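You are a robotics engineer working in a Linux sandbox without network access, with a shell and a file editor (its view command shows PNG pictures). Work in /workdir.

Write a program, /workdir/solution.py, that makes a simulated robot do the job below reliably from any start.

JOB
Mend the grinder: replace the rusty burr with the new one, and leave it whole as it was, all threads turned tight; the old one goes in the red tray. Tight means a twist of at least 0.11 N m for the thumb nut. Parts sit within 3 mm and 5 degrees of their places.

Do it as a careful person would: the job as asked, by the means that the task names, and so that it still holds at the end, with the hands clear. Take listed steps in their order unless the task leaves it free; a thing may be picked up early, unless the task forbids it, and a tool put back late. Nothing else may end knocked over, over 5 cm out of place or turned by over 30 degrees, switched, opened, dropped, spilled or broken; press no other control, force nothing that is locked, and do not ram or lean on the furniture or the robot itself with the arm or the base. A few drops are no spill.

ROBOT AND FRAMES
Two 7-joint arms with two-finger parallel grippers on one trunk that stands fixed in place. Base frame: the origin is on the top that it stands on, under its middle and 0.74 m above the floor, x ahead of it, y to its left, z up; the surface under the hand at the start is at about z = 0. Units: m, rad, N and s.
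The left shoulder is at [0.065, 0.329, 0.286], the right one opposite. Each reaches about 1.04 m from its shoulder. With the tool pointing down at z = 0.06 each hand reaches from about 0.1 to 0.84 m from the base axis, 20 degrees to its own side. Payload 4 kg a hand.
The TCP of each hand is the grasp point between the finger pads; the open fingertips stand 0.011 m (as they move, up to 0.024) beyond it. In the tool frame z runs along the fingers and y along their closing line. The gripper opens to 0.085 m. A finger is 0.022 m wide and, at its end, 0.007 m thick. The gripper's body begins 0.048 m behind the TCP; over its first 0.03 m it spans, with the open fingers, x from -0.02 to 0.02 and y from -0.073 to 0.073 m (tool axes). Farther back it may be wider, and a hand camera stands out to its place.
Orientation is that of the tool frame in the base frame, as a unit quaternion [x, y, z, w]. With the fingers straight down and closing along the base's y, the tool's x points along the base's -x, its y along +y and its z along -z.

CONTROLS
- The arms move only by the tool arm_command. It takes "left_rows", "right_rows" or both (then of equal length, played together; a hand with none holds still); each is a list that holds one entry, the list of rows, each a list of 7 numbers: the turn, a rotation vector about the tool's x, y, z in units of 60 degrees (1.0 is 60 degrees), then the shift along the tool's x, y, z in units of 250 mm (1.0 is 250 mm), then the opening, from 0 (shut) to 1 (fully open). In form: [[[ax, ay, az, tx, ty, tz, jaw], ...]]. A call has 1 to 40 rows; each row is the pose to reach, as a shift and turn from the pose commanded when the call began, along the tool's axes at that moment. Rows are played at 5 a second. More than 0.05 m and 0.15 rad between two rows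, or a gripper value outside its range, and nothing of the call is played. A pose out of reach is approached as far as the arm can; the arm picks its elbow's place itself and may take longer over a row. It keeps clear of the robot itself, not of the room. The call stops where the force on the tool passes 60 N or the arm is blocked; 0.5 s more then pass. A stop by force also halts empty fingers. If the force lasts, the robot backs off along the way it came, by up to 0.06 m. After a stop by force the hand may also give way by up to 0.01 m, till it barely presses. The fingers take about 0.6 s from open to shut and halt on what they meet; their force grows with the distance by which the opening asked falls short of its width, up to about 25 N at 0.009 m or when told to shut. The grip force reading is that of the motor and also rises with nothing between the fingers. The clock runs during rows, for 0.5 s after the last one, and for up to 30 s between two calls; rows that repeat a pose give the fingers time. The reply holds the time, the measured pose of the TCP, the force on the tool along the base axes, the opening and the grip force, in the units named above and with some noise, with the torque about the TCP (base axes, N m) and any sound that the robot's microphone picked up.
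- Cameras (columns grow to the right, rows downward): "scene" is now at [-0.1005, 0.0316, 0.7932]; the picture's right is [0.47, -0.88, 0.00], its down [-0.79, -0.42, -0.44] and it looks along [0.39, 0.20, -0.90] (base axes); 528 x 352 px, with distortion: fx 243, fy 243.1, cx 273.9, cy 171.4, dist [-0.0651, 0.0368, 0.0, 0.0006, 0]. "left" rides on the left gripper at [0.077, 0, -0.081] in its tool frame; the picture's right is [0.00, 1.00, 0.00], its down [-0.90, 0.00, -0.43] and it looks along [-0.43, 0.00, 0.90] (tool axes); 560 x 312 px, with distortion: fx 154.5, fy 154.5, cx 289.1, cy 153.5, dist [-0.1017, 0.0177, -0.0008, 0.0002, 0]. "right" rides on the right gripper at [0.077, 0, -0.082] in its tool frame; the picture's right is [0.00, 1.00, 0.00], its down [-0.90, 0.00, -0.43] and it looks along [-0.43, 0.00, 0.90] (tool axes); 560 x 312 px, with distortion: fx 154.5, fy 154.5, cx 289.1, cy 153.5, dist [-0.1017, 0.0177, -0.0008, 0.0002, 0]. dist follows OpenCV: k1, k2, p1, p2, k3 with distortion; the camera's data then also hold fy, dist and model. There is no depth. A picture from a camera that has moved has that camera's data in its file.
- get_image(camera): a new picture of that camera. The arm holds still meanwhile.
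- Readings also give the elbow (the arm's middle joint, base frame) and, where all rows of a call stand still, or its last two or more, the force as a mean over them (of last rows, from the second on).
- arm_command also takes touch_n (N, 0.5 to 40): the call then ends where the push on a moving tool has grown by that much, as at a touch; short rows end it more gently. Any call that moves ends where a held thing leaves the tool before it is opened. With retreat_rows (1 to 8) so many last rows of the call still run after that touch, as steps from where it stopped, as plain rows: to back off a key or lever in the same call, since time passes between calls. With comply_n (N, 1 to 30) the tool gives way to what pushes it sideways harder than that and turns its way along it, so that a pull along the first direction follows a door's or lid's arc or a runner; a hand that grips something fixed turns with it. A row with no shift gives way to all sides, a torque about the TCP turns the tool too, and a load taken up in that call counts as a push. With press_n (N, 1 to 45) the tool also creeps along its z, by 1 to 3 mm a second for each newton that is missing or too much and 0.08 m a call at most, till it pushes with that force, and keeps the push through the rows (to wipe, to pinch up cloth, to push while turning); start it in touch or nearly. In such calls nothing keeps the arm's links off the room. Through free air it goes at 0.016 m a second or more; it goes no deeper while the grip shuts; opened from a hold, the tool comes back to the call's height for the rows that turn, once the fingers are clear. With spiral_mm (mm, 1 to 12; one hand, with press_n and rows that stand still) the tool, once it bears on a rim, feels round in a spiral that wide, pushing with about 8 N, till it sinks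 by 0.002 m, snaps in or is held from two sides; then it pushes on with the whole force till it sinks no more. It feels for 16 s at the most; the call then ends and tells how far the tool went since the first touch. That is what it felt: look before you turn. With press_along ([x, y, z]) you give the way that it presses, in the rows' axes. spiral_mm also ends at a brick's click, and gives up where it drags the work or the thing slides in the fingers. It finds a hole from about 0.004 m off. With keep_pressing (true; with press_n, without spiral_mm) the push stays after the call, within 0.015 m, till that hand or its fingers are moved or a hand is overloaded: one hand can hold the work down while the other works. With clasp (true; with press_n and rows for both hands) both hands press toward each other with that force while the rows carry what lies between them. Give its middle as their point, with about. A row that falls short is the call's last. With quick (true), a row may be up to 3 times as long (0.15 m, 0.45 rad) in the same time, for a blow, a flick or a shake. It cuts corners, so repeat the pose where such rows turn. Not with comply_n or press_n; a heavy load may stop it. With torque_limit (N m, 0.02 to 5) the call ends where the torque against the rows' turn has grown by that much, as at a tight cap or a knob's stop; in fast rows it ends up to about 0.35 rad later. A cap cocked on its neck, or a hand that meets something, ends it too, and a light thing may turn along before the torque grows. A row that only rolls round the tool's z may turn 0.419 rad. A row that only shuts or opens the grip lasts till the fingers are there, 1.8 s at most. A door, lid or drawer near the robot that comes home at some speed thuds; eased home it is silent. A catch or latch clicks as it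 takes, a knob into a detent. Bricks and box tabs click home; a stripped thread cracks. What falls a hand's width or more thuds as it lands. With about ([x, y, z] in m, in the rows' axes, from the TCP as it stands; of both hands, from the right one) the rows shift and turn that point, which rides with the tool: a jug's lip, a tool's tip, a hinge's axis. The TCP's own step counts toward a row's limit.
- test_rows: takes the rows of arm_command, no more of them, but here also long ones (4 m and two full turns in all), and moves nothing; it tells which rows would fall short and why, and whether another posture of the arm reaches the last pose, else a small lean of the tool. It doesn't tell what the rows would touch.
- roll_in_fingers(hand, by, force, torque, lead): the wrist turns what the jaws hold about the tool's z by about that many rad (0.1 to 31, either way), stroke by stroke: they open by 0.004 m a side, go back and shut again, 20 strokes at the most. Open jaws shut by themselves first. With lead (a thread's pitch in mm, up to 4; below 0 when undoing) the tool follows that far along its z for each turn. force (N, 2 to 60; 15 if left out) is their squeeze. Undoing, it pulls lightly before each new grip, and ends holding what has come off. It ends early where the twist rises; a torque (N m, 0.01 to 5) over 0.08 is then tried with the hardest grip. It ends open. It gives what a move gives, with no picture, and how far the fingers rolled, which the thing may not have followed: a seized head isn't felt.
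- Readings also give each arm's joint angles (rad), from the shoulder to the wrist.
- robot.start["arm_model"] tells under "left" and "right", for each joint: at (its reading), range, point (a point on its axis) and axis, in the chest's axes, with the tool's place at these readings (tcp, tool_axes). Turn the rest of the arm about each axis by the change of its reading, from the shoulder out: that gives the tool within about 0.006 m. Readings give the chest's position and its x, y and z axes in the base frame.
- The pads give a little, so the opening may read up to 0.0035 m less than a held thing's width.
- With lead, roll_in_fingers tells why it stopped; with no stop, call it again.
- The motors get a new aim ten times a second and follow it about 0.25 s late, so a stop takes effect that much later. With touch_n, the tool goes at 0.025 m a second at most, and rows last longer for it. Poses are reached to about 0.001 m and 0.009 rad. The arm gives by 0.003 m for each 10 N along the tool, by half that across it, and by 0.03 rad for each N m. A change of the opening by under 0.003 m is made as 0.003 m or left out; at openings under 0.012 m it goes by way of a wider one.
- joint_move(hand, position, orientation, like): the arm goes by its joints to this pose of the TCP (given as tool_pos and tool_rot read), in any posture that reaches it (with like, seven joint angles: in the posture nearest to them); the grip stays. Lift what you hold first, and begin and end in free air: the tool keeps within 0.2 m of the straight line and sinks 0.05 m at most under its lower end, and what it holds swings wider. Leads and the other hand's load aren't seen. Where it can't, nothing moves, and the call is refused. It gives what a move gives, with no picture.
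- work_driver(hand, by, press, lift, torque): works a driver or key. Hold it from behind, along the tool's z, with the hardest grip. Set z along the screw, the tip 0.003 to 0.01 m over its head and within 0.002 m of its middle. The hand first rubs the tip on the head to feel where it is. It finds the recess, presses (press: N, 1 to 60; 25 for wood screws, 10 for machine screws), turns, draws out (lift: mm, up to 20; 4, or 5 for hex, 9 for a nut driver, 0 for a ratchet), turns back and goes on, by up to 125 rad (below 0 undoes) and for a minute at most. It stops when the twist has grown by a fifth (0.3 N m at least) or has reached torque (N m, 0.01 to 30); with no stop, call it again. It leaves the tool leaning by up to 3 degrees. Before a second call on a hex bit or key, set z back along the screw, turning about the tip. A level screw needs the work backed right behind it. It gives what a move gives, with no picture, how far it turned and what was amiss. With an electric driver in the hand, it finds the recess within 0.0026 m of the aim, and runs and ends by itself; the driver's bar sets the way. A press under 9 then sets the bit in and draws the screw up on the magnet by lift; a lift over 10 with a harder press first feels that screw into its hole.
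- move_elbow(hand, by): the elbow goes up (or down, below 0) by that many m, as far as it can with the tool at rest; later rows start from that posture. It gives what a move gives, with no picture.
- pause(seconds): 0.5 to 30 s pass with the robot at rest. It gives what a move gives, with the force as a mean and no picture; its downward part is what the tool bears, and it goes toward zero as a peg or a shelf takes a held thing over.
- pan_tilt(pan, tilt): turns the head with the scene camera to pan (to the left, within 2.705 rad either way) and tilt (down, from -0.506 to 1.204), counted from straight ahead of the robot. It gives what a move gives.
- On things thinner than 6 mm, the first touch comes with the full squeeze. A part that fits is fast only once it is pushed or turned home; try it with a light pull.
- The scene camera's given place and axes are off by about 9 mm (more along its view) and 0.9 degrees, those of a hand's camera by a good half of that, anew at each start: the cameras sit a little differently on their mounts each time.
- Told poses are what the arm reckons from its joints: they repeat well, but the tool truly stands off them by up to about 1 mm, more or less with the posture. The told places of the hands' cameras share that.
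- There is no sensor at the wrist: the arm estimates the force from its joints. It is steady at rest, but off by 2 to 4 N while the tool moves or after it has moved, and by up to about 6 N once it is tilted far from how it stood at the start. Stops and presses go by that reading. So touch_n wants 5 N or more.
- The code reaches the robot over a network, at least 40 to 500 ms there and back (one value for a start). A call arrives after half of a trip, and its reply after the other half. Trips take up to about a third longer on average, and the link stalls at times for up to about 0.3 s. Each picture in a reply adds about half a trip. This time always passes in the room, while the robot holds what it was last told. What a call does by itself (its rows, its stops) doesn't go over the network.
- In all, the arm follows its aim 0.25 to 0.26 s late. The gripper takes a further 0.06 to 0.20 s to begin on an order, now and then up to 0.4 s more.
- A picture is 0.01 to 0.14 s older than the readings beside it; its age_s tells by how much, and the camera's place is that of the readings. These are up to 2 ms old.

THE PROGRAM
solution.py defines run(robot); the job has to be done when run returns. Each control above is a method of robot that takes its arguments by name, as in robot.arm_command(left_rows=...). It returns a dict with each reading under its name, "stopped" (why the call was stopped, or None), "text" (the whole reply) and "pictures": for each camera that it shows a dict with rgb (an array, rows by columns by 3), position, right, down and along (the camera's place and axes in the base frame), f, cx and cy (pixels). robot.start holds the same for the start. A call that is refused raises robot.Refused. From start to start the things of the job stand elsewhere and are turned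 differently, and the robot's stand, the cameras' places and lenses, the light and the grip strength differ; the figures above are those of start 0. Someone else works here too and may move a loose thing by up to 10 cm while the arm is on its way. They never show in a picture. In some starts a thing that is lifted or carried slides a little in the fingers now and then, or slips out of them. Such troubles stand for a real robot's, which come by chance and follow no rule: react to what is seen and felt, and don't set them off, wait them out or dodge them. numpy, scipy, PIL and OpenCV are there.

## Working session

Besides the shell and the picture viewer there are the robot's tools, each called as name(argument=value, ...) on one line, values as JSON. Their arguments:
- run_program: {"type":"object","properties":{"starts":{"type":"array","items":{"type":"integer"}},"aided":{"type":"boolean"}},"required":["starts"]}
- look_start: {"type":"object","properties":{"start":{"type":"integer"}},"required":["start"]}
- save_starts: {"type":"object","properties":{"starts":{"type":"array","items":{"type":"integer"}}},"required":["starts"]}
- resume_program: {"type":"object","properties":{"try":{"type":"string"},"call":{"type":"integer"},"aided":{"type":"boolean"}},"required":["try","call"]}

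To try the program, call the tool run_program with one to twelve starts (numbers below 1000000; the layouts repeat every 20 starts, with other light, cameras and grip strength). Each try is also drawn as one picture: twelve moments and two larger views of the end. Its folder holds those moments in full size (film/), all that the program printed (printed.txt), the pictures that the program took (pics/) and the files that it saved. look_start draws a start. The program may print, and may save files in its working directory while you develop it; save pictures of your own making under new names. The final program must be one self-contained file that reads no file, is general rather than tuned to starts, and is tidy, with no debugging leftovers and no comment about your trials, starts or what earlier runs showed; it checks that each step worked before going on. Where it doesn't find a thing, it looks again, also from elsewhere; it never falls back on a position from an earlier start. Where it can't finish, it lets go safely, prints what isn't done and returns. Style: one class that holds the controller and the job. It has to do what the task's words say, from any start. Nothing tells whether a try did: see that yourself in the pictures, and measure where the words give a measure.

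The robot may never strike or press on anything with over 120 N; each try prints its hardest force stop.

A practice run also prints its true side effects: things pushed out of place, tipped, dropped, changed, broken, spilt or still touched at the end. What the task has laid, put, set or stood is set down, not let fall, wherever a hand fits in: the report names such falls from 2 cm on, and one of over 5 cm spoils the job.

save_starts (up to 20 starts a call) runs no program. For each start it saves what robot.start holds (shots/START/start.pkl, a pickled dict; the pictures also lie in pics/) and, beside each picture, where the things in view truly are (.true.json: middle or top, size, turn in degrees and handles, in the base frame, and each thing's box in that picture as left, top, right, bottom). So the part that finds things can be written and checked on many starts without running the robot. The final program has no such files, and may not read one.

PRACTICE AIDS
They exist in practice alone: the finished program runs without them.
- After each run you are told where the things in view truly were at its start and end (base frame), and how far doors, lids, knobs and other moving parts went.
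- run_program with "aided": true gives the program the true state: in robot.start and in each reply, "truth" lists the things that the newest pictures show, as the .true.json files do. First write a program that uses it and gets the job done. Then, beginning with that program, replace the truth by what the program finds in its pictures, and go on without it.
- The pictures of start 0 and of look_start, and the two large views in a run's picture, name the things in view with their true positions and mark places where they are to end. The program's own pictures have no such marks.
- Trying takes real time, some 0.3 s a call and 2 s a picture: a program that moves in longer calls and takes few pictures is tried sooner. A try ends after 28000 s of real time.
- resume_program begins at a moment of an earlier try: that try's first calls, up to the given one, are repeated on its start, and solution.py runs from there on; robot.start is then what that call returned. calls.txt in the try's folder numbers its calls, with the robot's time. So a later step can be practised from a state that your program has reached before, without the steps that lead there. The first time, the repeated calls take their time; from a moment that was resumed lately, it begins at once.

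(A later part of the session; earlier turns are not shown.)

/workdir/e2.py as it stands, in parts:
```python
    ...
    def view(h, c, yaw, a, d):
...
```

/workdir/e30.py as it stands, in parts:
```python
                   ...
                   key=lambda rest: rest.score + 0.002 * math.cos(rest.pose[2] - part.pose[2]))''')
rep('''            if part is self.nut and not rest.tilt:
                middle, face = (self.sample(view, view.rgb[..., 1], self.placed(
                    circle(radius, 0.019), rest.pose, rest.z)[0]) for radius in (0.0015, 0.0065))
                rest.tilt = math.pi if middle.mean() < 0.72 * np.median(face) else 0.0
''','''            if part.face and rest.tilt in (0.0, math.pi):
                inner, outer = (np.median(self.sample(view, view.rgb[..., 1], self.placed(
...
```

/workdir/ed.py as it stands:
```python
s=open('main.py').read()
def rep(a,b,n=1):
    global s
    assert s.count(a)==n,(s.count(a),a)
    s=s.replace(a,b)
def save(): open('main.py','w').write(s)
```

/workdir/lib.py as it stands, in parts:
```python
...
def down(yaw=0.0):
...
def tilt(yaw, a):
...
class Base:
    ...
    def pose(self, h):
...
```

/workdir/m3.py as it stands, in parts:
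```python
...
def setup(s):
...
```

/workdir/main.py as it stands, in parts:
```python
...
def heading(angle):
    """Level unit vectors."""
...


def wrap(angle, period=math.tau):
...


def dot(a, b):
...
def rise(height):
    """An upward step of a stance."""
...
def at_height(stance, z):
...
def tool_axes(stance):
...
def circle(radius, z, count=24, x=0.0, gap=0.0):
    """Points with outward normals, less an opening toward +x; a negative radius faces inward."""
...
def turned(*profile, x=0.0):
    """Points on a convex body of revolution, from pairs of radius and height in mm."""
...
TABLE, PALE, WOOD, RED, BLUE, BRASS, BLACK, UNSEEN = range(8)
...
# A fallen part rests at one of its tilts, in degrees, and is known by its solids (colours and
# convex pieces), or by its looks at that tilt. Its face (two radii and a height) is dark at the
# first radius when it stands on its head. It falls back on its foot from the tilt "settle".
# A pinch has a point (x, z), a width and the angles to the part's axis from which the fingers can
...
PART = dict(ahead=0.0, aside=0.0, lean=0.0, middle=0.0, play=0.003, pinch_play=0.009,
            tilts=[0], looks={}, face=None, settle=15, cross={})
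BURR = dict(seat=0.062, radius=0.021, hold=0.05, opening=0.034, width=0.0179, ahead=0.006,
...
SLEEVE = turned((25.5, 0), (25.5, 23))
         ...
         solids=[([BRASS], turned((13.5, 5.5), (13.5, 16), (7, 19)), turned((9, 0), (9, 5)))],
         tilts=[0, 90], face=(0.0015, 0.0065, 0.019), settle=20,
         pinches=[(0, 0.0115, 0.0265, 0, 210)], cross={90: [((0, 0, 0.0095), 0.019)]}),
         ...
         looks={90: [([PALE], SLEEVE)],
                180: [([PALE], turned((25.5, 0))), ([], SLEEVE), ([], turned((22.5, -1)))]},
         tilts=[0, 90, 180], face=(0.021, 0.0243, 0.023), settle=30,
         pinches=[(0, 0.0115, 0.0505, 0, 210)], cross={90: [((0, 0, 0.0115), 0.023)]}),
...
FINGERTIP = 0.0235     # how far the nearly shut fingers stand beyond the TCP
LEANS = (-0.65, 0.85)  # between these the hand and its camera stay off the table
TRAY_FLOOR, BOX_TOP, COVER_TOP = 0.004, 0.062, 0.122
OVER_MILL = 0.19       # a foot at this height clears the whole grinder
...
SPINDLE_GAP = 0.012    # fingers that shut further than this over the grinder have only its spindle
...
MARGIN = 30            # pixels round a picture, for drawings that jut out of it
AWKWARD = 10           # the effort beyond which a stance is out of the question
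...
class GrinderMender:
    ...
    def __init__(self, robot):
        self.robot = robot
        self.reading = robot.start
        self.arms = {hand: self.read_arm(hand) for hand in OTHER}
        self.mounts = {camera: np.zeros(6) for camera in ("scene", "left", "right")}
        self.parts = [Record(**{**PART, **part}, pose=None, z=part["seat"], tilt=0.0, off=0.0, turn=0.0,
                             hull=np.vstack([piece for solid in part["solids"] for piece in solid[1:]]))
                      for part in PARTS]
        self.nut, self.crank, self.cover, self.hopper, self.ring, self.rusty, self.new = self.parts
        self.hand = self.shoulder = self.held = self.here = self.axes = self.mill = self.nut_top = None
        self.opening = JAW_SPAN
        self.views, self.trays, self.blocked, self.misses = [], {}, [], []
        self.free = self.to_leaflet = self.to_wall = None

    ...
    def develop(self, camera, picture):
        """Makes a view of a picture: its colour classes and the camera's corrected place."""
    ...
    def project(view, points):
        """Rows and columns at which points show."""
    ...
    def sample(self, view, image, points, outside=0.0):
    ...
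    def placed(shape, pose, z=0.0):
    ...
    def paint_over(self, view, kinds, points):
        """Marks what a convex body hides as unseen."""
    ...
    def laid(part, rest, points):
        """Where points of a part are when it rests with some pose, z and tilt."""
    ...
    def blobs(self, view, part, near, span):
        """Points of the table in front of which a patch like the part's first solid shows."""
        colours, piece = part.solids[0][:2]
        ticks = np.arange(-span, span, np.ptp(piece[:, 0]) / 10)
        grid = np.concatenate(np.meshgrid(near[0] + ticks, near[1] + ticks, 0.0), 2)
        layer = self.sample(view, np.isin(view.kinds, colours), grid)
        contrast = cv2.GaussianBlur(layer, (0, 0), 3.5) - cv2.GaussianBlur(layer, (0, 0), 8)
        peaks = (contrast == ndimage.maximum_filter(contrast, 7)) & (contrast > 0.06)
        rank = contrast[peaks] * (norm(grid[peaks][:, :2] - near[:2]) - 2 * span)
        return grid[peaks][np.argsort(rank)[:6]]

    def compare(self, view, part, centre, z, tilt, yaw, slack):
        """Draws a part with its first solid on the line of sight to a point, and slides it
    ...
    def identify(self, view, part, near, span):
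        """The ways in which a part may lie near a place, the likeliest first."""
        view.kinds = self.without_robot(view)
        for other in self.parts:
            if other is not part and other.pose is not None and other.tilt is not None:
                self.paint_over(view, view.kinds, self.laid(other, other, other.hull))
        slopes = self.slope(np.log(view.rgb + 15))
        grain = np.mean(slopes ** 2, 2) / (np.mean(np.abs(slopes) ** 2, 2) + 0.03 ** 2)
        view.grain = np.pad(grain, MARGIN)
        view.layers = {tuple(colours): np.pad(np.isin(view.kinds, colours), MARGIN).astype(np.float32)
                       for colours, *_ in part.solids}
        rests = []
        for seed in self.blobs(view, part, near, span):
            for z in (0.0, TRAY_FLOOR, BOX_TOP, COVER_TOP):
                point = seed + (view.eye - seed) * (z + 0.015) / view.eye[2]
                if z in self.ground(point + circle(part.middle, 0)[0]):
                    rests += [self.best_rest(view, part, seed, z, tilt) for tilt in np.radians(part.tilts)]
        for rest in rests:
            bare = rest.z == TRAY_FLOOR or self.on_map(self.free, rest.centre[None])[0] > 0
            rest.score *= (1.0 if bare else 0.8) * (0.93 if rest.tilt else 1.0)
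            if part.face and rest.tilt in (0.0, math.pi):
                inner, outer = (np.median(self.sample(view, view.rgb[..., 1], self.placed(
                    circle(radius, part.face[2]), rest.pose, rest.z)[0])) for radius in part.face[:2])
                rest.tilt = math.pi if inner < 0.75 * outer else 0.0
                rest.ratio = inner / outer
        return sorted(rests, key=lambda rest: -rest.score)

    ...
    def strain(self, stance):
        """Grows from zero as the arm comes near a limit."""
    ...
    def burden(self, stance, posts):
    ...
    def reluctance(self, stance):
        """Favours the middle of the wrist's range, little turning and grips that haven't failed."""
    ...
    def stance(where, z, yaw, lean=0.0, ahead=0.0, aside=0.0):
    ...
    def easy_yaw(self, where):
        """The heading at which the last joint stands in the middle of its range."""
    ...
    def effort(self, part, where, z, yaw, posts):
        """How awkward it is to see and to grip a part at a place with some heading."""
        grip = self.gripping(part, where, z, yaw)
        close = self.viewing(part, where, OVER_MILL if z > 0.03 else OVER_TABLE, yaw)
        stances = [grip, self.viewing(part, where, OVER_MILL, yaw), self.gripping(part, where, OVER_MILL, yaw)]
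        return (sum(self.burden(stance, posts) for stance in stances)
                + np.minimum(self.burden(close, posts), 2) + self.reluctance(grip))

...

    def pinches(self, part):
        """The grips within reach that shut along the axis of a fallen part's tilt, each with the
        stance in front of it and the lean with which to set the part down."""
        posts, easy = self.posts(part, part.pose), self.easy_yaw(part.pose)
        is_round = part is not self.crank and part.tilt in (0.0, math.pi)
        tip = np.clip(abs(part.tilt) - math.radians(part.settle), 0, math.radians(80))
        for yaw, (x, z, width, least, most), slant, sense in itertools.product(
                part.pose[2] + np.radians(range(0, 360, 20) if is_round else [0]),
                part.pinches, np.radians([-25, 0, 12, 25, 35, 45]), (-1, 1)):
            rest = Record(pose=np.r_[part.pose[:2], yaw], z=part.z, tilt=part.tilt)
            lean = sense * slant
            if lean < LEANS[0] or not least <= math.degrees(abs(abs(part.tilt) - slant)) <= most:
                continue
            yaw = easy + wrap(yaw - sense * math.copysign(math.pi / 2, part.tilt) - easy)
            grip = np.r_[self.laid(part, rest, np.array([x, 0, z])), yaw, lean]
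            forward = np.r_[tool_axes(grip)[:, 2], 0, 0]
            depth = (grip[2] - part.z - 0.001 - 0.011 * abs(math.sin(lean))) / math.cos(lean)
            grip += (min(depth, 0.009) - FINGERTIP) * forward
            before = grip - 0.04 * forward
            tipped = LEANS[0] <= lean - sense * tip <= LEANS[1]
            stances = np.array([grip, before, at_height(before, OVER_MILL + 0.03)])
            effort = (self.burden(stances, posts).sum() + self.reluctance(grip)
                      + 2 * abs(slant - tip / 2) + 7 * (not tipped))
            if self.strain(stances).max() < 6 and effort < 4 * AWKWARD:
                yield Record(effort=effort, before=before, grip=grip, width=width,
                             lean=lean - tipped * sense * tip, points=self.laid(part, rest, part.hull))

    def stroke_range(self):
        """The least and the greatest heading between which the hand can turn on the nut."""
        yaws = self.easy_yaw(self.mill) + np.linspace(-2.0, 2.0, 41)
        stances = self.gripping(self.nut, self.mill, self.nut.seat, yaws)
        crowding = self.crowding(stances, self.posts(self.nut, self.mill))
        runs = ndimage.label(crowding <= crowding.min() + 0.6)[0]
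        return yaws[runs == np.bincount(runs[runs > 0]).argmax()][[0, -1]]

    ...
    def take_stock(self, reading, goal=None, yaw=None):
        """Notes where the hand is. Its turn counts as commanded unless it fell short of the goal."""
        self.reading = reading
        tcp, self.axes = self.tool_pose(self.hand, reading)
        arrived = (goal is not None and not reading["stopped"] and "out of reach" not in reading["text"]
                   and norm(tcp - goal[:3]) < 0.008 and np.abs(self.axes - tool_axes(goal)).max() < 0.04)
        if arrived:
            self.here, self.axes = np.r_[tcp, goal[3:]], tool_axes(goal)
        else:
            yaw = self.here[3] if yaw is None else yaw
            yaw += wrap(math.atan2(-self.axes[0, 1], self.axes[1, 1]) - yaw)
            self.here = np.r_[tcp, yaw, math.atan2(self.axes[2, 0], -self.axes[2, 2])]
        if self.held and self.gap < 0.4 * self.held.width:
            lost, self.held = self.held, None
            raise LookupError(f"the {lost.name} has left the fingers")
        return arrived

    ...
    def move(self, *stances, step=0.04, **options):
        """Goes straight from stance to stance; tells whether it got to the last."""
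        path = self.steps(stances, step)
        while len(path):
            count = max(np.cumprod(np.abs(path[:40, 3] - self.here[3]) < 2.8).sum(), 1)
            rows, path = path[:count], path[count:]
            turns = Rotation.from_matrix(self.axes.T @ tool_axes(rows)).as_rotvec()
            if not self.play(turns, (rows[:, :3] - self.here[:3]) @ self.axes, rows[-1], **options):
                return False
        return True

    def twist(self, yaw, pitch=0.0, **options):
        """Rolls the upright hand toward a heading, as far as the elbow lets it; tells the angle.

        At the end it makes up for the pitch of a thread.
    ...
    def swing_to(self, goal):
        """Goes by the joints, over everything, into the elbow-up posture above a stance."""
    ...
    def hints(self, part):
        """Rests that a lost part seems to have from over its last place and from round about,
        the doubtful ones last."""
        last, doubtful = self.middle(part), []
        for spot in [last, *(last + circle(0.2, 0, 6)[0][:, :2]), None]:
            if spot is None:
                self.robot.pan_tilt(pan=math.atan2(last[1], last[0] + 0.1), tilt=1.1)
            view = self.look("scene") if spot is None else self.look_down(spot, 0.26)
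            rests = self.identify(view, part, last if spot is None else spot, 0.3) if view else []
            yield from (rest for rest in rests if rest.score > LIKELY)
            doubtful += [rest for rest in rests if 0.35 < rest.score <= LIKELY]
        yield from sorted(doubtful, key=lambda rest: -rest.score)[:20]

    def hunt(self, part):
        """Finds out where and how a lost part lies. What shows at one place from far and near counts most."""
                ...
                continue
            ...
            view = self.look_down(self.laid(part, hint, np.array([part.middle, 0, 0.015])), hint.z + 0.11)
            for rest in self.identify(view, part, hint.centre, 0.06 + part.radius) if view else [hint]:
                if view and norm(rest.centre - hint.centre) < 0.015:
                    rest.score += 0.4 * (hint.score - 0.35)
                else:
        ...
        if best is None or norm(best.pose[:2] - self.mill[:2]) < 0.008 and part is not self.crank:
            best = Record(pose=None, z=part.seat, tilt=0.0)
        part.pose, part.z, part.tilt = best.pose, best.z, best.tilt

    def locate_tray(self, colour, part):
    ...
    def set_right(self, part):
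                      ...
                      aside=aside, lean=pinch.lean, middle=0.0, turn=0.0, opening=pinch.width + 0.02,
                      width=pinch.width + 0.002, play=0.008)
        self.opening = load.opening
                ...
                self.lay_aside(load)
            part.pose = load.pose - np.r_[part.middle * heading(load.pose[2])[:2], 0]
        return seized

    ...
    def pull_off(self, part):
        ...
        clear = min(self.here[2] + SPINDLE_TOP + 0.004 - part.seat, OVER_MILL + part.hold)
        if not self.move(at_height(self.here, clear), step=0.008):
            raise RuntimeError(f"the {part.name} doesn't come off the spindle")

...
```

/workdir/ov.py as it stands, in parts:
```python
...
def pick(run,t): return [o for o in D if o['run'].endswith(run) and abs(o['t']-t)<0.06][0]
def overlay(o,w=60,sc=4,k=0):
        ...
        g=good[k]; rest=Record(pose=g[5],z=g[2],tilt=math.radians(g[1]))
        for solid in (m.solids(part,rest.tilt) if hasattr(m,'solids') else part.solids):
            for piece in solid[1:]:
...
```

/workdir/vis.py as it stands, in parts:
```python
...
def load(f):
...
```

View /workdir/s.png

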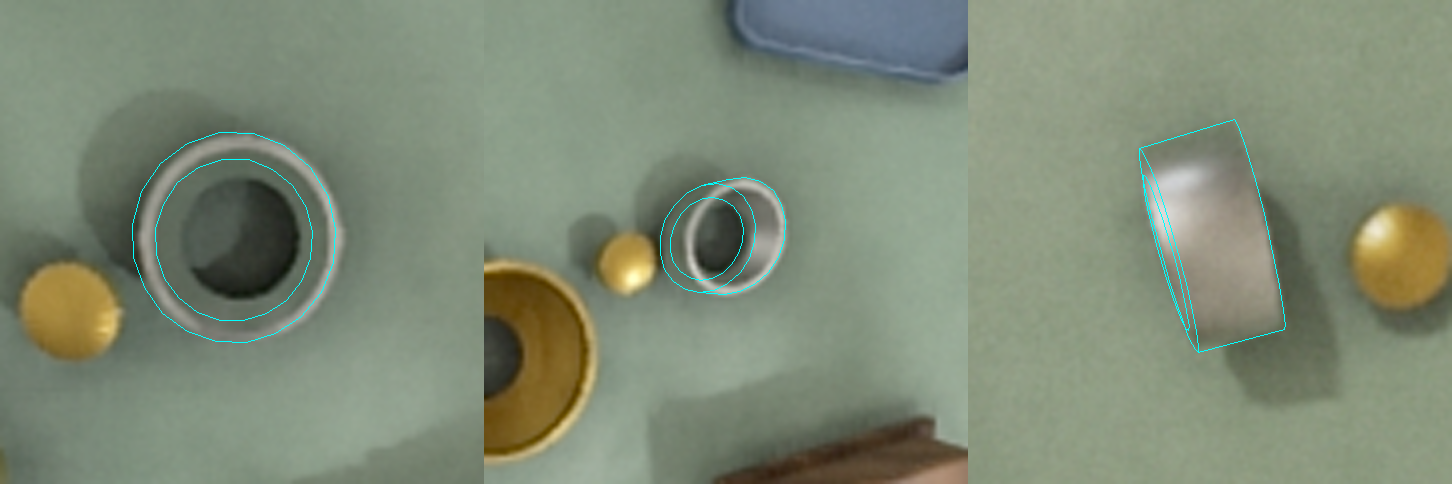

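```bash
cd /workdir && sed -i 's/face=(0.021, 0.0243, 0.023)/face=(0.0205, 0.0235, 0.023)/' main.py && python3 m3.py "o['name'] in ('ring burr','thumb nut') and o['tilt'] in (0,180) and norm(o['near'][:2]-o['centre'][:2])<(0.06 if o['close'] else 0.0)" | cut -c1-125
```

```text
022_12/114_right        181.8 thumb nut  near d  0 t180 | 0.88 t180 e1 r0.25; 0.66 t90 e3 r0.00; 0.3s
022_17/236_right        473.8 ring burr  near d  0 t  0 | 0.86 t0 e0 r1.03; 0.58 t0 e2 r1.05; 0.23 t90 e8 r0.00; 0.6s
022_18/296_right        499.0 thumb nut  near d  0 t  0 | 0.90 t0 e1 r1.02; 0.61 t90 e1 r0.00; 0.2s
022_8/175_left          341.1 thumb nut  near d  0 t180 | 0.90 t180 e2 r0.22; 0.67 t90 e3 r0.00; 0.2s
022_8/232_left          485.7 thumb nut  near d  0 t  0 | 0.90 t0 e3 r1.03; 0.82 t90 e2 r0.00; 0.2s
023_0/116_right         198.4 thumb nut  near d  0 t  0 | 0.82 t0 e1 r1.23; 0.75 t90 e2 r0.00; 0.2s
023_0/242_right         500.0 ring burr  near d  0 t  0 | 0.88 t0 e1 r1.00; 0.60 t0 e2 r1.12; 0.23 t90 e9 r0.00; 0.3s
023_10/116_left         209.2 thumb nut  near d  0 t  0 | 0.91 t0 e1 r1.05; 0.61 t90 e2 r0.00; 0.2s
023_12/113_right        181.5 thumb nut  near d  0 t180 | 0.76 t180 e1 r0.22; 0.70 t90 e1 r0.00; 0.1s
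023_12/129_right        219.4 thumb nut  near d  0 t  0 | 0.85 t0 e1 r1.04; 0.61 t90 e1 r0.00; 0.3s
023_15/112_left         183.5 thumb nut  near d  0 t180 | 0.85 t180 e1 r0.21; 0.78 t90 e0 r0.00; 0.2s
023_15/164_left         299.9 thumb nut  near d  0 t  0 | 0.87 t0 e1 r0.99; 0.62 t90 e1 r0.00; 0.1s
023_15/301_left         595.9 ring burr  near d  0 t  0 | 0.86 t0 e1 r1.01; 0.57 t0 e2 r1.05; 0.23 t90 e7 r0.00; 0.2s
023_15/315_left         623.1 ring burr  near d  0 t  0 | 0.87 t0 e1 r1.01; 0.57 t0 e2 r0.98; 0.21 t90 e4 r0.00; 0.2s
023_2/116_right         188.3 thumb nut  near d  0 t  0 | 0.88 t0 e1 r0.99; 0.58 t90 e3 r0.00; 0.2s
023_2/310_right         810.6 ring burr  near d  0 t  0 | 0.87 t0 e1 r1.04; 0.58 t0 e1 r1.09; 0.23 t90 e2 r0.00; 0.3s
023_3/112_right         187.4 thumb nut  near d  0 t  0 | 0.86 t0 e1 r1.03; 0.57 t90 e1 r0.00; 0.2s
023_3/253_right         487.1 ring burr  near d  0 t  0 | 0.83 t0 e1 r1.00; 0.58 t0 e2 r1.06; 0.26 t90 e11 r0.00; 0.3s
023_4/125_right         199.9 thumb nut  near d  0 t  0 | 0.81 t0 e2 r1.13; 0.75 t90 e2 r0.00; 0.1s
023_5/115_left          180.2 thumb nut  near d  0 t180 | 0.84 t180 e2 r0.27; 0.78 t90 e1 r0.00; 0.2s
023_5/150_left          252.1 thumb nut  near d  0 t  0 | 0.88 t0 e1 r0.99; 0.59 t90 e1 r0.00; 0.2s
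023_5/173_left          295.2 thumb nut  near d  0 t  0 | 0.86 t0 e1 r1.08; 0.59 t90 e1 r0.00; 0.2s
023_6/142_left          241.0 thumb nut  near d  0 t  0 | 0.80 t0 e1 r1.13; 0.74 t90 e1 r0.00; 0.1s
023_6/157_left          265.2 thumb nut  near d  0 t180 | 0.88 t180 e1 r0.26; 0.66 t90 e2 r0.00; 0.3s
023_6/191_left          348.0 thumb nut  near d  0 t  0 | 0.87 t0 e1 r1.15; 0.58 t90 e1 r0.00; 0.3s
023_6/356_left          736.6 ring burr  near d  0 t  0 | 0.85 t0 e0 r0.98; 0.54 t0 e2 r0.92; 0.24 t90 e9 r0.00; 0.3s
023_7/114_left          185.2 thumb nut  near d  0 t  0 | 0.82 t0 e2 r1.33; 0.75 t90 e2 r0.00; 0.1s
023_7/320_left         1077.4 ring burr  near d  0 t  0 | 0.88 t0 e2 r1.00; 0.57 t0 e2 r1.02; 0.26 t90 e8 r0.00; 0.4s
023_8/158_left          305.4 thumb nut  near d  0 t  0 | 0.89 t0 e1 r1.03; 0.59 t90 e4 r0.00; 0.2s
023_8/178_left          347.5 thumb nut  near d  0 t  0 | 0.90 t0 e1 r0.97; 0.60 t90 e1 r0.00; 0.2s
024_1/126_left          200.8 thumb nut  near d  0 t180 | 0.76 t180 e1 r0.32; 0.70 t90 e0 r0.00; 0.3s
024_1/178_left          311.0 thumb nut  near d  0 t  0 | 0.88 t0 e2 r1.06; 0.57 t90 e3 r0.00; 0.3s
024_10/116_left         209.2 thumb nut  near d  0 t180 | 0.87 t180 e2 r0.16; 0.78 t90 e1 r0.00; 0.2s
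024_10/167_left         324.6 thumb nut  near d  0 t  0 | 0.87 t0 e2 r1.05; 0.59 t90 e3 r0.00; 0.2s
024_10/319_left         630.6 ring burr  near d  0 t  0 | 0.87 t0 e1 r0.99; 0.56 t0 e2 r1.05; 0.21 t90 e9 r0.00; | false 0.00
024_11/118_left         189.7 thumb nut  near d  0 t180 | 0.93 t180 e1 r0.28; 0.67 t90 e3 r0.00; 0.2s
024_11/155_left         268.0 thumb nut  near d  0 t  0 | 0.91 t0 e1 r0.92; 0.61 t90 e2 r0.00; 0.2s
024_11/352_left         684.1 ring burr  near d  0 t180 | 0.59 t0 e3 r0.79; 0.50 t0 e3 r0.80; 0.18 t90 e9 r0.00; 0.4s
024_12/144_right        245.7 thumb nut  near d  0 t  0 | 0.85 t0 e1 r1.09; 0.67 t90 e2 r0.00; 0.2s
024_12/160_right        276.9 thumb nut  near d  0 t  0 | 0.85 t0 e1 r0.92; 0.64 t90 e1 r0.00; 0.2s
024_12/185_right        330.3 thumb nut  near d  0 t  0 | 0.82 t0 e1 r1.14; 0.67 t90 e2 r0.00; 0.2s
024_12/200_right        360.9 thumb nut  near d  0 t  0 | 0.82 t0 e0 r1.16; 0.67 t90 e1 r0.00; 0.3s
024_12/225_right        419.6 thumb nut  near d  0 t  0 | 0.79 t0 e1 r1.18; 0.62 t90 e2 r0.00; 0.3s
024_12/244_right        455.8 thumb nut  near d  0 t  0 | 0.79 t0 e1 r1.14; 0.63 t90 e3 r0.00; 0.4s
024_12/259_right        491.0 thumb nut  near d  0 t  0 | 0.79 t0 e2 r1.09; 0.60 t90 e3 r0.00; 0.3s
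024_12/274_right        526.9 thumb nut  near d  0 t  0 | 0.80 t0 e1 r1.20; 0.60 t90 e3 r0.00; 0.3s
024_13/116_right        183.8 thumb nut  near d  0 t  0 | 0.85 t0 e1 r1.28; 0.59 t90 e1 r0.00; 0.2s
024_14/121_right        198.3 thumb nut  near d  0 t  0 | 0.88 t0 e1 r1.03; 0.58 t90 e2 r0.00; | false 0.17 t90 0.4s
024_3/117_right         191.6 thumb nut  near d  0 t  0 | 0.87 t0 e1 r1.01; 0.56 t90 e2 r0.00; 0.2s
024_3/259_right         451.3 ring burr  near d  0 t  0 | 0.88 t0 e0 r1.02; 0.60 t0 e1 r1.04; 0.24 t90 e10 r0.00; 0.3s
024_4/122_right         195.1 thumb nut  near d  0 t  0 | 0.82 t0 e1 r1.05; 0.75 t90 e1 r0.00; 0.3s
024_4/300_right         530.8 ring burr  near d  0 t  0 | 0.79 t0 e1 r1.00; 0.53 t0 e1 r1.01; 0.21 t90 e2 r0.00; 0.3s
024_5/116_left          179.8 thumb nut  near d  0 t  0 | 0.90 t0 e2 r1.02; 0.80 t90 e1 r0.00; 0.2s
024_5/134_left          213.9 thumb nut  near d  0 t  0 | 0.88 t0 e1 r0.96; 0.60 t90 e2 r0.00; 0.2s
024_5/328_left          575.4 ring burr  near d  0 t  0 | 0.87 t0 e1 r1.06; 0.64 t0 e2 r1.10; 0.24 t90 e12 r0.00; 0.3s
024_7/123_left          194.1 thumb nut  near d  0 t  0 | 0.83 t0 e3 r1.37; 0.75 t90 e2 r0.00; 0.3s
024_7/290_left          514.0 ring burr  near d  0 t  0 | 0.86 t0 e1 r1.01; 0.55 t0 e3 r0.95; 0.21 t90 e9 r0.00; 0.3s
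024_8/133_left          251.2 thumb nut  near d  0 t  0 | 0.88 t0 e3 r1.01; 0.60 t90 e3 r0.00; 0.2s
024_8/355_left          771.4 ring burr  near d  0 t  0 | 0.89 t0 e1 r1.01; 0.59 t0 e2 r0.98; 0.24 t90 e15 r0.00; 0.2s
```

```bash
cd /workdir && cat > e31.py <<'E'
from ed import *
rep('''            if part.face and rest.tilt in (0.0, math.pi):
                inner, outer = (np.median(self.sample(view, view.rgb[..., 1], self.placed(
                    circle(radius, part.face[2]), rest.pose, rest.z)[0])) for radius in part.face[:2])
                rest.tilt = math.pi if inner < 0.75 * outer else 0.0
                rest.ratio = inner / outer
''','''            if part is self.nut and not rest.tilt:
                middle, face = (np.median(self.sample(view, view.rgb[..., 1], self.placed(
                    circle(radius, 0.019), rest.pose, rest.z)[0])) for radius in (0.0015, 0.0065))
                rest.tilt = math.pi if middle < 0.65 * face else 0.0
''')
rep(" face=(0.0205, 0.0235, 0.023),","")
rep(" face=(0.0015, 0.0065, 0.019),","")
rep(" face=None,","")
rep('''or by its looks at that tilt. Its face (two radii and a height) is dark at the
# first radius when it stands on its head. It falls back on its foot from the tilt "settle".''','''or by its looks at that tilt. It falls back on its foot from the tilt "settle".''')
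rep('''180: [([PALE], turned((25.5, 0))), ([], SLEEVE), ([], turned((22.5, -1)))]},''','''180: [([PALE], turned((25.3, 0))), ([], SLEEVE), ([], turned((22, -1))),
                      ([], turned((14.4, -2)))]},''')
save()
E
python3 e31.py; python3 m3.py "o['name'] in ('ring burr',) and o['tilt'] in (0,180) and norm(o['near'][:2]-o['centre'][:2])<(0.06 if o['close'] else 0.25*(o['tilt']==180))" | cut -c1-135
```

```text
022_17/236_right        473.8 ring burr  near d  0 t  0 | 0.86 t0 e0 r0.00; 0.65 t180 e1 r0.00; 0.23 t90 e8 r0.00; 0.6s
023_0/242_right         500.0 ring burr  near d  0 t  0 | 0.88 t0 e1 r0.00; 0.65 t180 e2 r0.00; 0.23 t90 e9 r0.00; 0.4s
023_15/301_left         595.9 ring burr  near d  0 t  0 | 0.86 t0 e1 r0.00; 0.64 t180 e2 r0.00; 0.23 t90 e7 r0.00; 0.3s
023_15/315_left         623.1 ring burr  near d  0 t  0 | 0.87 t0 e1 r0.00; 0.64 t180 e2 r0.00; 0.21 t90 e4 r0.00; 0.3s
023_2/310_right         810.6 ring burr  near d  0 t  0 | 0.87 t0 e1 r0.00; 0.67 t180 e1 r0.00; 0.23 t90 e2 r0.00; 0.4s
023_3/253_right         487.1 ring burr  near d  0 t  0 | 0.83 t0 e1 r0.00; 0.65 t180 e2 r0.00; 0.26 t90 e11 r0.00; 0.4s
023_6/356_left          736.6 ring burr  near d  0 t  0 | 0.85 t0 e0 r0.00; 0.61 t180 e1 r0.00; 0.24 t90 e9 r0.00; 0.4s
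023_7/320_left         1077.4 ring burr  near d  0 t  0 | 0.88 t0 e2 r0.00; 0.64 t180 e2 r0.00; 0.26 t90 e8 r0.00; 0.4s
024_10/319_left         630.6 ring burr  near d  0 t  0 | 0.87 t0 e1 r0.00; 0.65 t180 e1 r0.00; 0.21 t90 e9 r0.00; | false 0.00 t0 0.4s
024_11/348_left         675.4 ring burr  far  d  4 t180 |  | false 0.48 t90 1.3s
024_11/350_left         679.1 ring burr  far  d 20 t180 | 0.66 t0 e4 r0.00; 0.43 t90 e6 r0.00; 0.41 t180 e4 r0.00; | false 0.46 t90 1.4
024_11/352_left         684.1 ring burr  near d  0 t180 | 0.61 t180 e3 r0.00; 0.50 t0 e3 r0.00; 0.18 t90 e9 r0.00; 0.4s
024_3/259_right         451.3 ring burr  near d  0 t  0 | 0.88 t0 e0 r0.00; 0.67 t180 e1 r0.00; 0.24 t90 e10 r0.00; 0.5s
024_4/300_right         530.8 ring burr  near d  0 t  0 | 0.79 t0 e1 r0.00; 0.59 t180 e1 r0.00; 0.21 t90 e2 r0.00; 0.4s
024_5/328_left          575.4 ring burr  near d  0 t  0 | 0.87 t0 e1 r0.00; 0.69 t180 e2 r0.00; 0.24 t90 e12 r0.00; 0.6s
024_7/290_left          514.0 ring burr  near d  0 t  0 | 0.86 t0 e1 r0.00; 0.62 t180 e1 r0.00; 0.21 t90 e9 r0.00; 0.5s
024_8/355_left          771.4 ring burr  near d  0 t  0 | 0.89 t0 e1 r0.00; 0.67 t180 e2 r0.00; 0.24 t90 e15 r0.00; 0.2s
```

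```bash
cd /workdir && sed -i "s/for solid in (m.solids(part,rest.tilt) if hasattr(m,'solids') else part.solids)/for solid in part.looks.get(g[1],part.solids)/" ov.py && cat > dbg2.py <<'E'
from ov import *
o=pick('024_start11',684.1); r=m3.job(o); m=m3.setup(11); view=m.develop(o['cam'],load(o['f'])); part=m.ring
R=m.identify(view,part,o['near'],0.086)
print(m.blobs(view,part,o['near'],0.086))
for dx in np.arange(-0.003,0.0031,0.001):
    c=np.array([0.2947+dx,-0.1852,0.023]); x=m.compare(view,part,c,0.0,math.pi,0.0,0); print(round(dx,4),x.score,x.pose)
a=overlay(o)
row,col=np.round(m.project(view,o['centre'][None])[:,0]).astype(int)
k=(view.kinds[row-60:row+61,col-60:col+61]==PALE).astype(np.uint8)*255
g=np.abs(view.grain[MARGIN+row-60:MARGIN+row+61,MARGIN+col-60:MARGIN+col+61])*255
f=lambda x:cv2.cvtColor(cv2.resize(x.astype(np.uint8),None,fx=4,fy=4,interpolation=0),cv2.COLOR_GRAY2BGR)
cv2.imwrite('s.png',np.hstack([a,f(k),f(g)]))
E
python3 dbg2.py
```

```text
[[ 0.31174421 -0.176293    0.        ]]
-0.003 0.29827407 [ 0.29173024 -0.18529329  0.        ]
-0.002 0.45337144 [ 0.29272404 -0.18529329  0.        ]
-0.001 0.66011107 [ 0.29371784 -0.18529329  0.        ]
0.0 0.78472084 [ 0.29471165 -0.18529329  0.        ]
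0.001 0.77838176 [ 0.29570545 -0.18529329  0.        ]
0.002 0.641968 [ 0.29669925 -0.18529329  0.        ]
0.003 0.48679903 [ 0.29769305 -0.18529329  0.        ]
024_11/352_left         684.1 ring burr  near d  0 t180 | 0.61 t180 e3 r0.00; 0.50 t0 e3 r0.00; 0.18 t90 e9 r0.00; 0.2s
```

View /workdir/s.png

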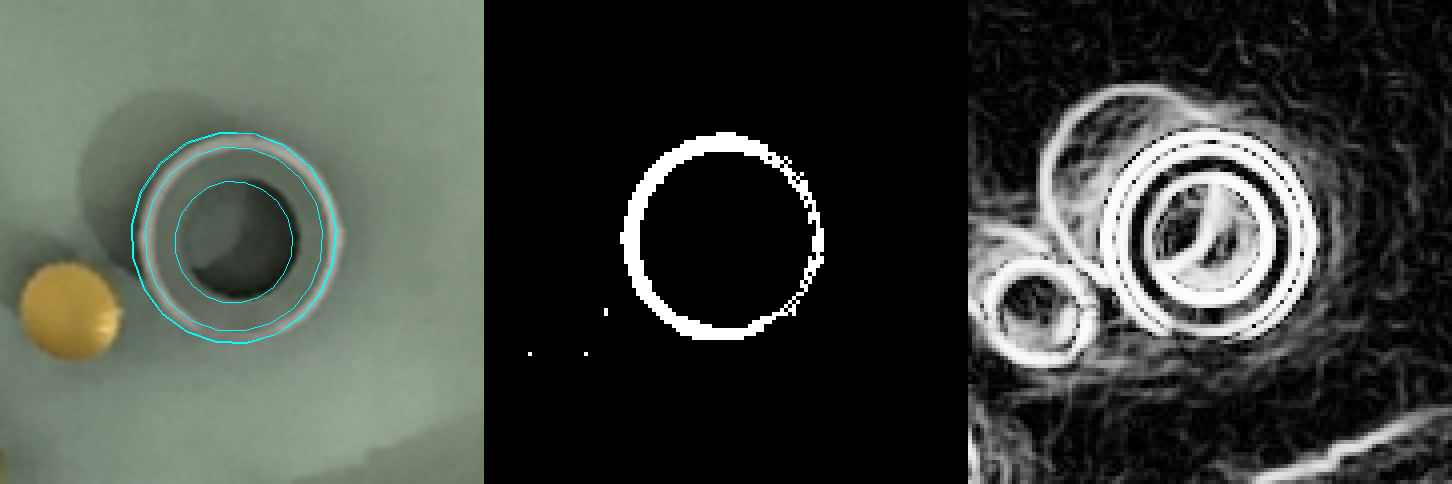

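```bash
cd /workdir && cat > e32.py <<'E'
from ed import *
rep('''        """Points of the table in front of which a patch like the part's first solid shows."""''',
'''        """Points of the table in front of which a patch like the part's first solid shows, or a place."""''')
rep('''        return grid[peaks][np.argsort(rank)[:6]]
''','''        return [*grid[peaks][np.argsort(rank)[:6]], near + (near - view.eye) * near[2] / (view.eye - near)[2]]
''')
rep('''            rests = self.identify(view, part, last if spot is None else spot, 0.3) if view else []''',
'''            rests = self.identify(view, part, np.r_[last if spot is None else spot, 0], 0.3) if view else []''')

# pinches
a=s.index('    def pinches(self, part):'); b=s.index('    def stroke_range(self):')
import ed
ed.s=ed.s.replace(ed.s[ed.s.index('    def pinches(self, part):'):ed.s.index('    def stroke_range(self):')],'''    def snagging(self, stance, opening):
        """Grows as the open fingers would come down on what stands beside a fallen part."""
        tips = stance[..., None, :3] + 0.015 * tool_axes(stance)[..., None, :, 2]
        ahead, aside = (np.abs(dot(self.snags - tips, heading(stance[..., 3:4] + turn)))
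                        for turn in (0, math.pi / 2))
        return np.minimum(np.sum((ahead < 0.011) & (aside < opening / 2 + 0.007), -1) / 2, 15)

    def pinches(self, part):
        """The grips within reach on a fallen part, each with the stance in front of it and the lean
        with which to set the part down. Those that shut along the axis of its tilt can tip it up."""
        posts, easy, tilt = self.posts(part, part.pose), self.easy_yaw(part.pose), abs(part.tilt)
        tip = np.clip(tilt - math.radians(part.settle), 0, math.radians(80))
        ways = [((x, 0, z), width, -sense * math.copysign(math.pi / 2, part.tilt), sense * slant, sense * tip)
                for (x, z, width, least, most), slant, sense in itertools.product(
                    part.pinches, np.radians([-25, 0, 12, 25, 35, 45]), (-1, 1))
                if least <= math.degrees(abs(tilt - slant)) <= most and sense * slant > LEANS[0]]
        ways += [(point, width, turn, lean, math.inf) for (point, width), turn, lean in itertools.product(
            part.cross.get(round(math.degrees(tilt)), []), (0, math.pi), (0.0, 0.4))]
        is_round = part is not self.crank and tilt in (0.0, math.pi)
        for yaw, (point, width, turn, lean, back) in itertools.product(
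                part.pose[2] + np.radians(range(0, 360, 20) if is_round else [0]), ways):
            rest = Record(pose=np.r_[part.pose[:2], yaw], z=part.z, tilt=part.tilt)
            grip = np.r_[self.laid(part, rest, np.array(point)), easy + wrap(yaw + turn - easy), lean]
            forward = np.r_[tool_axes(grip)[:, 2], 0, 0]
            depth = (grip[2] - part.z - 0.001 - 0.011 * abs(math.sin(lean))) / math.cos(lean)
            grip += (min(depth, 0.009) - FINGERTIP) * forward
            before = grip - 0.04 * forward
            tipped = LEANS[0] <= lean - back <= LEANS[1]
            stances = np.array([grip, before, at_height(before, OVER_MILL + 0.03)])
            effort = (self.burden(stances, posts).sum() + self.reluctance(grip) + self.snagging(grip, width + 0.02)
                      + (2 * abs(lean - back / 2) if tipped else 7 + 2 * abs(lean)))
            if self.strain(stances).max() < 6 and effort < 4 * AWKWARD:
                yield Record(effort=effort, before=before, grip=grip, width=width, turn=turn,
                             lean=lean - back if tipped else lean, points=self.laid(part, rest, part.hull))

''')
rep('''        return (sum(self.burden(stance, posts) for stance in stances)
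                + np.minimum(self.burden(close, posts), 2) + self.reluctance(grip))''',
'''        return (sum(self.burden(stance, posts) for stance in stances) + self.snagging(grip, part.opening)
                + np.minimum(self.burden(close, posts), 2) + self.reluctance(grip))''')
rep('''        self.views, self.trays, self.blocked, self.misses = [], {}, [], []
''','''        self.views, self.trays, self.blocked, self.misses, self.snags = [], {}, [], [], np.zeros((0, 3))
''')
rep('''                      width=pinch.width + 0.002, play=0.008)''','''                      width=pinch.width, play=part.pinch_play)''')
rep('''            part.pose = load.pose - np.r_[part.middle * heading(load.pose[2])[:2], 0]
''','''            yaw = load.pose[2] - pinch.turn
            part.pose = np.r_[load.pose[:2] - part.middle * heading(yaw)[:2], yaw]
''')
rep('''        if self.held and self.gap < 0.4 * self.held.width:''',
'''        if self.held and (self.gap < 0.4 * self.held.width or self.gap < SPINDLE_GAP < self.held.width):''')
rep('''        if not self.move(at_height(self.here, clear), step=0.008):
            raise RuntimeError(f"the {part.name} doesn't come off the spindle")''',
'''        if not any(self.move(at_height(self.here, clear), step=0.008, touch_n=7) for _ in range(4)):
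            raise RuntimeError(f"the {part.name} doesn't come off the spindle")''')
rep('''                return True
            swung = self.swing_to(goal) or''','''                return True
            if "passed its limit" in (self.reading["stopped"] or ""):
                self.move(self.here + rise(0.05))
                break
            swung = self.swing_to(goal) or''')
rep('''            for rest in self.identify(view, part, hint.centre, 0.06 + part.radius) if view else [hint]:
''','''            for rest in self.identify(view, part, hint.centre, 0.06 + part.radius) if view else [hint]:
                rest.view = view
''')
rep('''            best = Record(pose=None, z=part.seat, tilt=0.0)
        part.pose, part.z, part.tilt = best.pose, best.z, best.tilt
''','''            best = Record(pose=None, z=part.seat, tilt=0.0, view=None)
        part.pose, part.z, part.tilt = best.pose, best.z, best.tilt
        if best.view and part.z <= TRAY_FLOOR:
            self.snags = self.walls_near(best.view, part)

    def walls_near(self, view, part):
        """Points round a fallen part that belong to the wall of a tray or to the grinder's box."""
        colours, z = ([TABLE], 0.035) if part.z else ([RED, BLUE, WOOD], 0.0)
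        hull = self.laid(part, part, part.hull)
        self.paint_over(view, view.kinds, np.vstack(hull + circle(0.004, 0, 8)[0][:, None]))
        ticks = np.arange(-0.08, 0.08, 0.003)
        grid = np.concatenate(np.meshgrid(*(hull.mean(0)[:2, None] + ticks), z), 2)
        return grid[self.sample(view, np.isin(view.kinds, colours), grid) > 0.5]
''')
rep('''        self.misses = []
        for _ in range(8):''','''        self.misses, self.snags = [], self.snags[:0]
        for _ in range(8):''')
save()
E
python3 e32.py; sed -i "s/R=m.identify(view,part,o\['near'\],/R=m.identify(view,part,np.r_[o['near'],0][:3],/" m3.py; python3 m3.py "o['name'] in ('ring burr',) and o['tilt'] in (90,180) and norm(o['near'][:2]-o['centre'][:2])<(0.06 if o['close'] else 0.25*(o['tilt']==180))" | cut -c1-135; grep -h "passed its limit" runs/024_start5/calls.txt | head -2; grep -n "IDENT\|HUNT\|PINCH" runs/024_start12/log.txt | head -12 | cut -c1-220
```

```text
024_11/348_left         675.4 ring burr  far  d  4 t180 |  | false 0.48 t90 2.3s
024_11/350_left         679.1 ring burr  far  d 20 t180 | 0.66 t0 e4 r0.00; 0.43 t90 e6 r0.00; 0.41 t180 e4 r0.00; | false 0.46 t90 2.3
024_11/352_left         684.1 ring burr  near d  0 t180 | 0.74 t180 e2 r0.00; 0.61 t180 e3 r0.00; 0.52 t0 e2 r0.00; 0.9s
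024_13/300_right        521.3 ring burr  near d  1 t 90 | 0.65 t90 e0 r0.00; 0.59 t90 e7 r0.00; 0.26 t0 e5 r0.00; 1.0s
024_13/319_left         558.6 ring burr  near d  1 t 90 | 0.68 t90 e8 r0.00; 0.68 t90 e8 r0.00; 0.29 t0 e13 r0.00; 0.6s
169: 176.2   IDENT thumb nut near [0.254 0.021] 0.60 [0.208 0.156 4.869] z0.000 t90 ; 0.48 [0.202 0.153 0.   ] z0.000 t0 ; 0.26 [ 0.306 -0.051  1.414] z0.062 t90 TRUE ([0.198, 0.155, 0.014], 90, 100.0, [-0.004, 0.031])
173: 179.7   IDENT thumb nut near [0.195 0.154 0.013] 0.74 [0.207 0.157 4.869] z0.000 t90 ; 0.57 [0.201 0.156 0.   ] z0.000 t0 TRUE ([0.198, 0.155, 0.014], 90, 100.0, [-0.004, 0.031])
174: 179.7 HUNT thumb nut [0.207 0.157 4.869] 0.0 tilt 90 true ([0.198, 0.155, 0.014], 90)
176: 179.7   PINCH 10 6.7 [ 0.1896  0.154   0.0269  6.4403 -0.4363] lean 0.79 w 0.026
190: 198.7   IDENT thumb nut near [0.207 0.157] 0.64 [0.206 0.158 4.974] z0.000 t90 ; 0.54 [0.201 0.158 0.   ] z0.000 t0 TRUE ([0.198, 0.155, 0.014], 90, 100.0, [-0.004, 0.031])
194: 201.5   IDENT thumb nut near [0.193 0.154 0.013] 0.73 [0.208 0.157 4.817] z0.000 t90 ; 0.58 [0.201 0.156 0.   ] z0.000 t0 TRUE ([0.198, 0.155, 0.014], 90, 100.0, [-0.004, 0.031])
195: 201.5 HUNT thumb nut [0.208 0.157 4.817] 0.0 tilt 90 true ([0.198, 0.155, 0.014], 90)
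197: 201.5   PINCH 10 10.6 [ 0.1899  0.1551  0.0269  6.3879 -0.4363] lean 0.79 w 0.026
226: 242.5   IDENT thumb nut near [0.38 0.19] 0.74 [0.386 0.182 0.   ] z0.000 t0 ; 0.68 [0.382 0.173 2.775] z0.000 t90 ; 0.20 [ 0.307 -0.053  4.241] z0.000 t90 TRUE ([0.387, 0.183, 0.01], 0, 46.0, [0.0, 0.019])
230: 245.7   IDENT thumb nut near [0.386 0.182 0.014] 0.86 [0.386 0.183 0.   ] z0.000 t0 ; 0.67 [0.381 0.174 2.67 ] z0.000 t90 TRUE ([0.387, 0.183, 0.01], 0, 46.0, [0.0, 0.019])
231: 245.7 HUNT thumb nut [0.386 0.183 0.   ] 0.0 tilt 0 true ([0.387, 0.183, 0.01], 0)
249: 256.3   PINCH 144 0.1 [ 0.3868  0.1828  0.026   3.6652 -0.    ] lean 0.00 w 0.026
```

```bash
cd /workdir && cat > e33.py <<'E'
from ed import *
rep('''        return np.minimum(np.sum((ahead < 0.011) & (aside < opening / 2 + 0.007), -1) / 2, 15)
''','''        under = (ahead < 0.011) & (aside < opening / 2 + 0.007) & (tips[..., 2] < 0.03)
        return np.minimum(under.sum(-1), 15)
''')
save()
E
python3 e33.py; cat > tp.py <<'E'
from ov import *
np.set_printoptions(precision=3,suppress=True,linewidth=200)
def go(run,t):
    o=pick(run,t); r=m3.job(o); m=m3.setup(int(o['run'].split('start')[1])); part=[p for p in m.parts if p.name==o['name']][0]
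    view=m.develop(o['cam'],load(o['f'])); best=m.identify(view,part,o['near'],0.06+part.radius)[0]
    part.pose,part.z,part.tilt=best.pose,best.z,best.tilt
    m.hand=o['cam']; m.here=o['here']; m.snags=m.walls_near(view,part)
    P=sorted(m.pinches(part),key=lambda p:p.effort)
    print(run,t,part.name,part.pose,math.degrees(part.tilt),len(m.snags),len(P))
    for p in P[:5]: print('  %.1f'%p.effort,p.grip,'turn %.2f lean %.2f w %.3f snag %d'%(p.turn,p.lean,p.width,m.snagging(p.grip,p.width+0.02)))
    im=cv2.resize(cv2.imread(o['f']),None,fx=3,fy=3,interpolation=cv2.INTER_CUBIC)
    for q in m.project(view,m.snags).T: cv2.circle(im,(int(3*q[1]+1),int(3*q[0]+1)),1,(0,255,255),-1)
    for p in P[:1]:
        ax=tool_axes(p.grip)
        for s in (-1,1):
            pts=np.array([p.grip[:3]+0.02*ax[:,2]+a*0.011*ax[:,0]+s*(p.width/2+0.01+b*0.007)*ax[:,1] for a,b in ((-1,0),(1,0),(1,1),(-1,1))])
            cv2.polylines(im,[np.int32(3*m.project(view,pts).T[:,::-1]+1)],True,(255,255,0),1)
    row,col=3*m.project(view,o['centre'][None])[:,0]
    return cv2.getRectSubPix(im,(480,480),(col,row))
T=[go(a.split(':')[0],float(a.split(':')[1])) for a in sys.argv[1:]]
while len(T)%3: T.append(0*T[0])
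cv2.imwrite('s.png',np.vstack([np.hstack(T[i:i+3]) for i in range(0,len(T),3)]))
E
python3 tp.py 024_start12:179.7 024_start1:372.9 024_start14:267.8 024_start11:684.1 024_start13:521.3 024_start12:201.5
```

```text
024_start12 179.7 thumb nut [0.207 0.157 4.817] 90.0 770 14
  12.8 [0.198 0.156 0.028 4.817 0.   ] turn 0.00 lean 0.00 w 0.019 snag 0
  16.3 [0.198 0.15  0.027 4.817 0.4  ] turn 0.00 lean 0.40 w 0.019 snag 0
  16.3 [0.198 0.156 0.028 1.676 0.   ] turn 3.14 lean 0.00 w 0.019 snag 0
  21.7 [0.197 0.162 0.027 1.676 0.4  ] turn 3.14 lean 0.40 w 0.019 snag 0
  21.7 [ 0.19   0.155  0.027  6.388 -0.436] turn 1.57 lean 0.79 w 0.026 snag 15
024_start1 372.9 crank [0.533 0.358 2.827] 180.0 905 1
  32.1 [0.453 0.361 0.047 5.969 0.4  ] turn 3.14 lean 0.40 w 0.060 snag 0
024_start14 267.8 crank [0.269 0.268 3.927] 180.0 107 6
  7.1 [0.226 0.195 0.048 3.927 0.   ] turn 0.00 lean 0.00 w 0.060 snag 0
  7.1 [0.195 0.226 0.048 3.927 0.   ] turn 0.00 lean 0.00 w 0.060 snag 0
  9.7 [0.222 0.191 0.047 3.927 0.4  ] turn 0.00 lean 0.40 w 0.060 snag 0
  10.2 [0.226 0.195 0.048 7.069 0.   ] turn 3.14 lean 0.00 w 0.060 snag 0
  10.3 [0.191 0.222 0.047 3.927 0.4  ] turn 0.00 lean 0.40 w 0.060 snag 0
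024_start11 684.1 ring burr [ 0.295 -0.186  0.   ] 180.0 3 150
  0.3 [ 0.303 -0.176  0.025  0.873  0.785] turn -1.57 lean -0.61 w 0.051 snag 0
  0.5 [ 0.305 -0.184  0.027  3.316 -0.611] turn 1.57 lean 0.79 w 0.051 snag 0
  0.5 [ 0.304 -0.181  0.027  3.665 -0.611] turn 1.57 lean 0.79 w 0.051 snag 0
  0.7 [ 0.301 -0.179  0.027  4.014 -0.611] turn 1.57 lean 0.79 w 0.051 snag 0
  1.1 [ 0.298 -0.177  0.027  4.363 -0.611] turn 1.57 lean 0.79 w 0.051 snag 0
024_start13 521.3 ring burr [0.121 0.139 5.445] 90.0 2 10
  7.1 [0.113 0.131 0.04  5.445 0.   ] turn 0.00 lean 0.00 w 0.023 snag 0
  7.1 [0.113 0.131 0.04  3.875 0.   ] turn -1.57 lean 0.00 w 0.051 snag 0
  7.7 [0.113 0.131 0.04  2.304 0.   ] turn 3.14 lean 0.00 w 0.023 snag 0
  7.9 [0.111 0.129 0.039 3.875 0.209] turn -1.57 lean 0.21 w 0.051 snag 0
  7.9 [0.117 0.127 0.039 5.445 0.4  ] turn 0.00 lean 0.40 w 0.023 snag 0
024_start12 201.5 thumb nut [0.207 0.157 4.869] 90.0 752 14
  12.7 [0.198 0.155 0.028 4.869 0.   ] turn 0.00 lean 0.00 w 0.019 snag 0
  15.6 [0.198 0.155 0.028 1.728 0.   ] turn 3.14 lean 0.00 w 0.019 snag 0
  15.8 [0.199 0.15  0.027 4.869 0.4  ] turn 0.00 lean 0.40 w 0.019 snag 0
  21.3 [0.197 0.161 0.027 1.728 0.4  ] turn 3.14 lean 0.40 w 0.019 snag 0
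  21.6 [ 0.19   0.154  0.027  6.44  -0.436] turn 1.57 lean 0.79 w 0.026 snag 15
```

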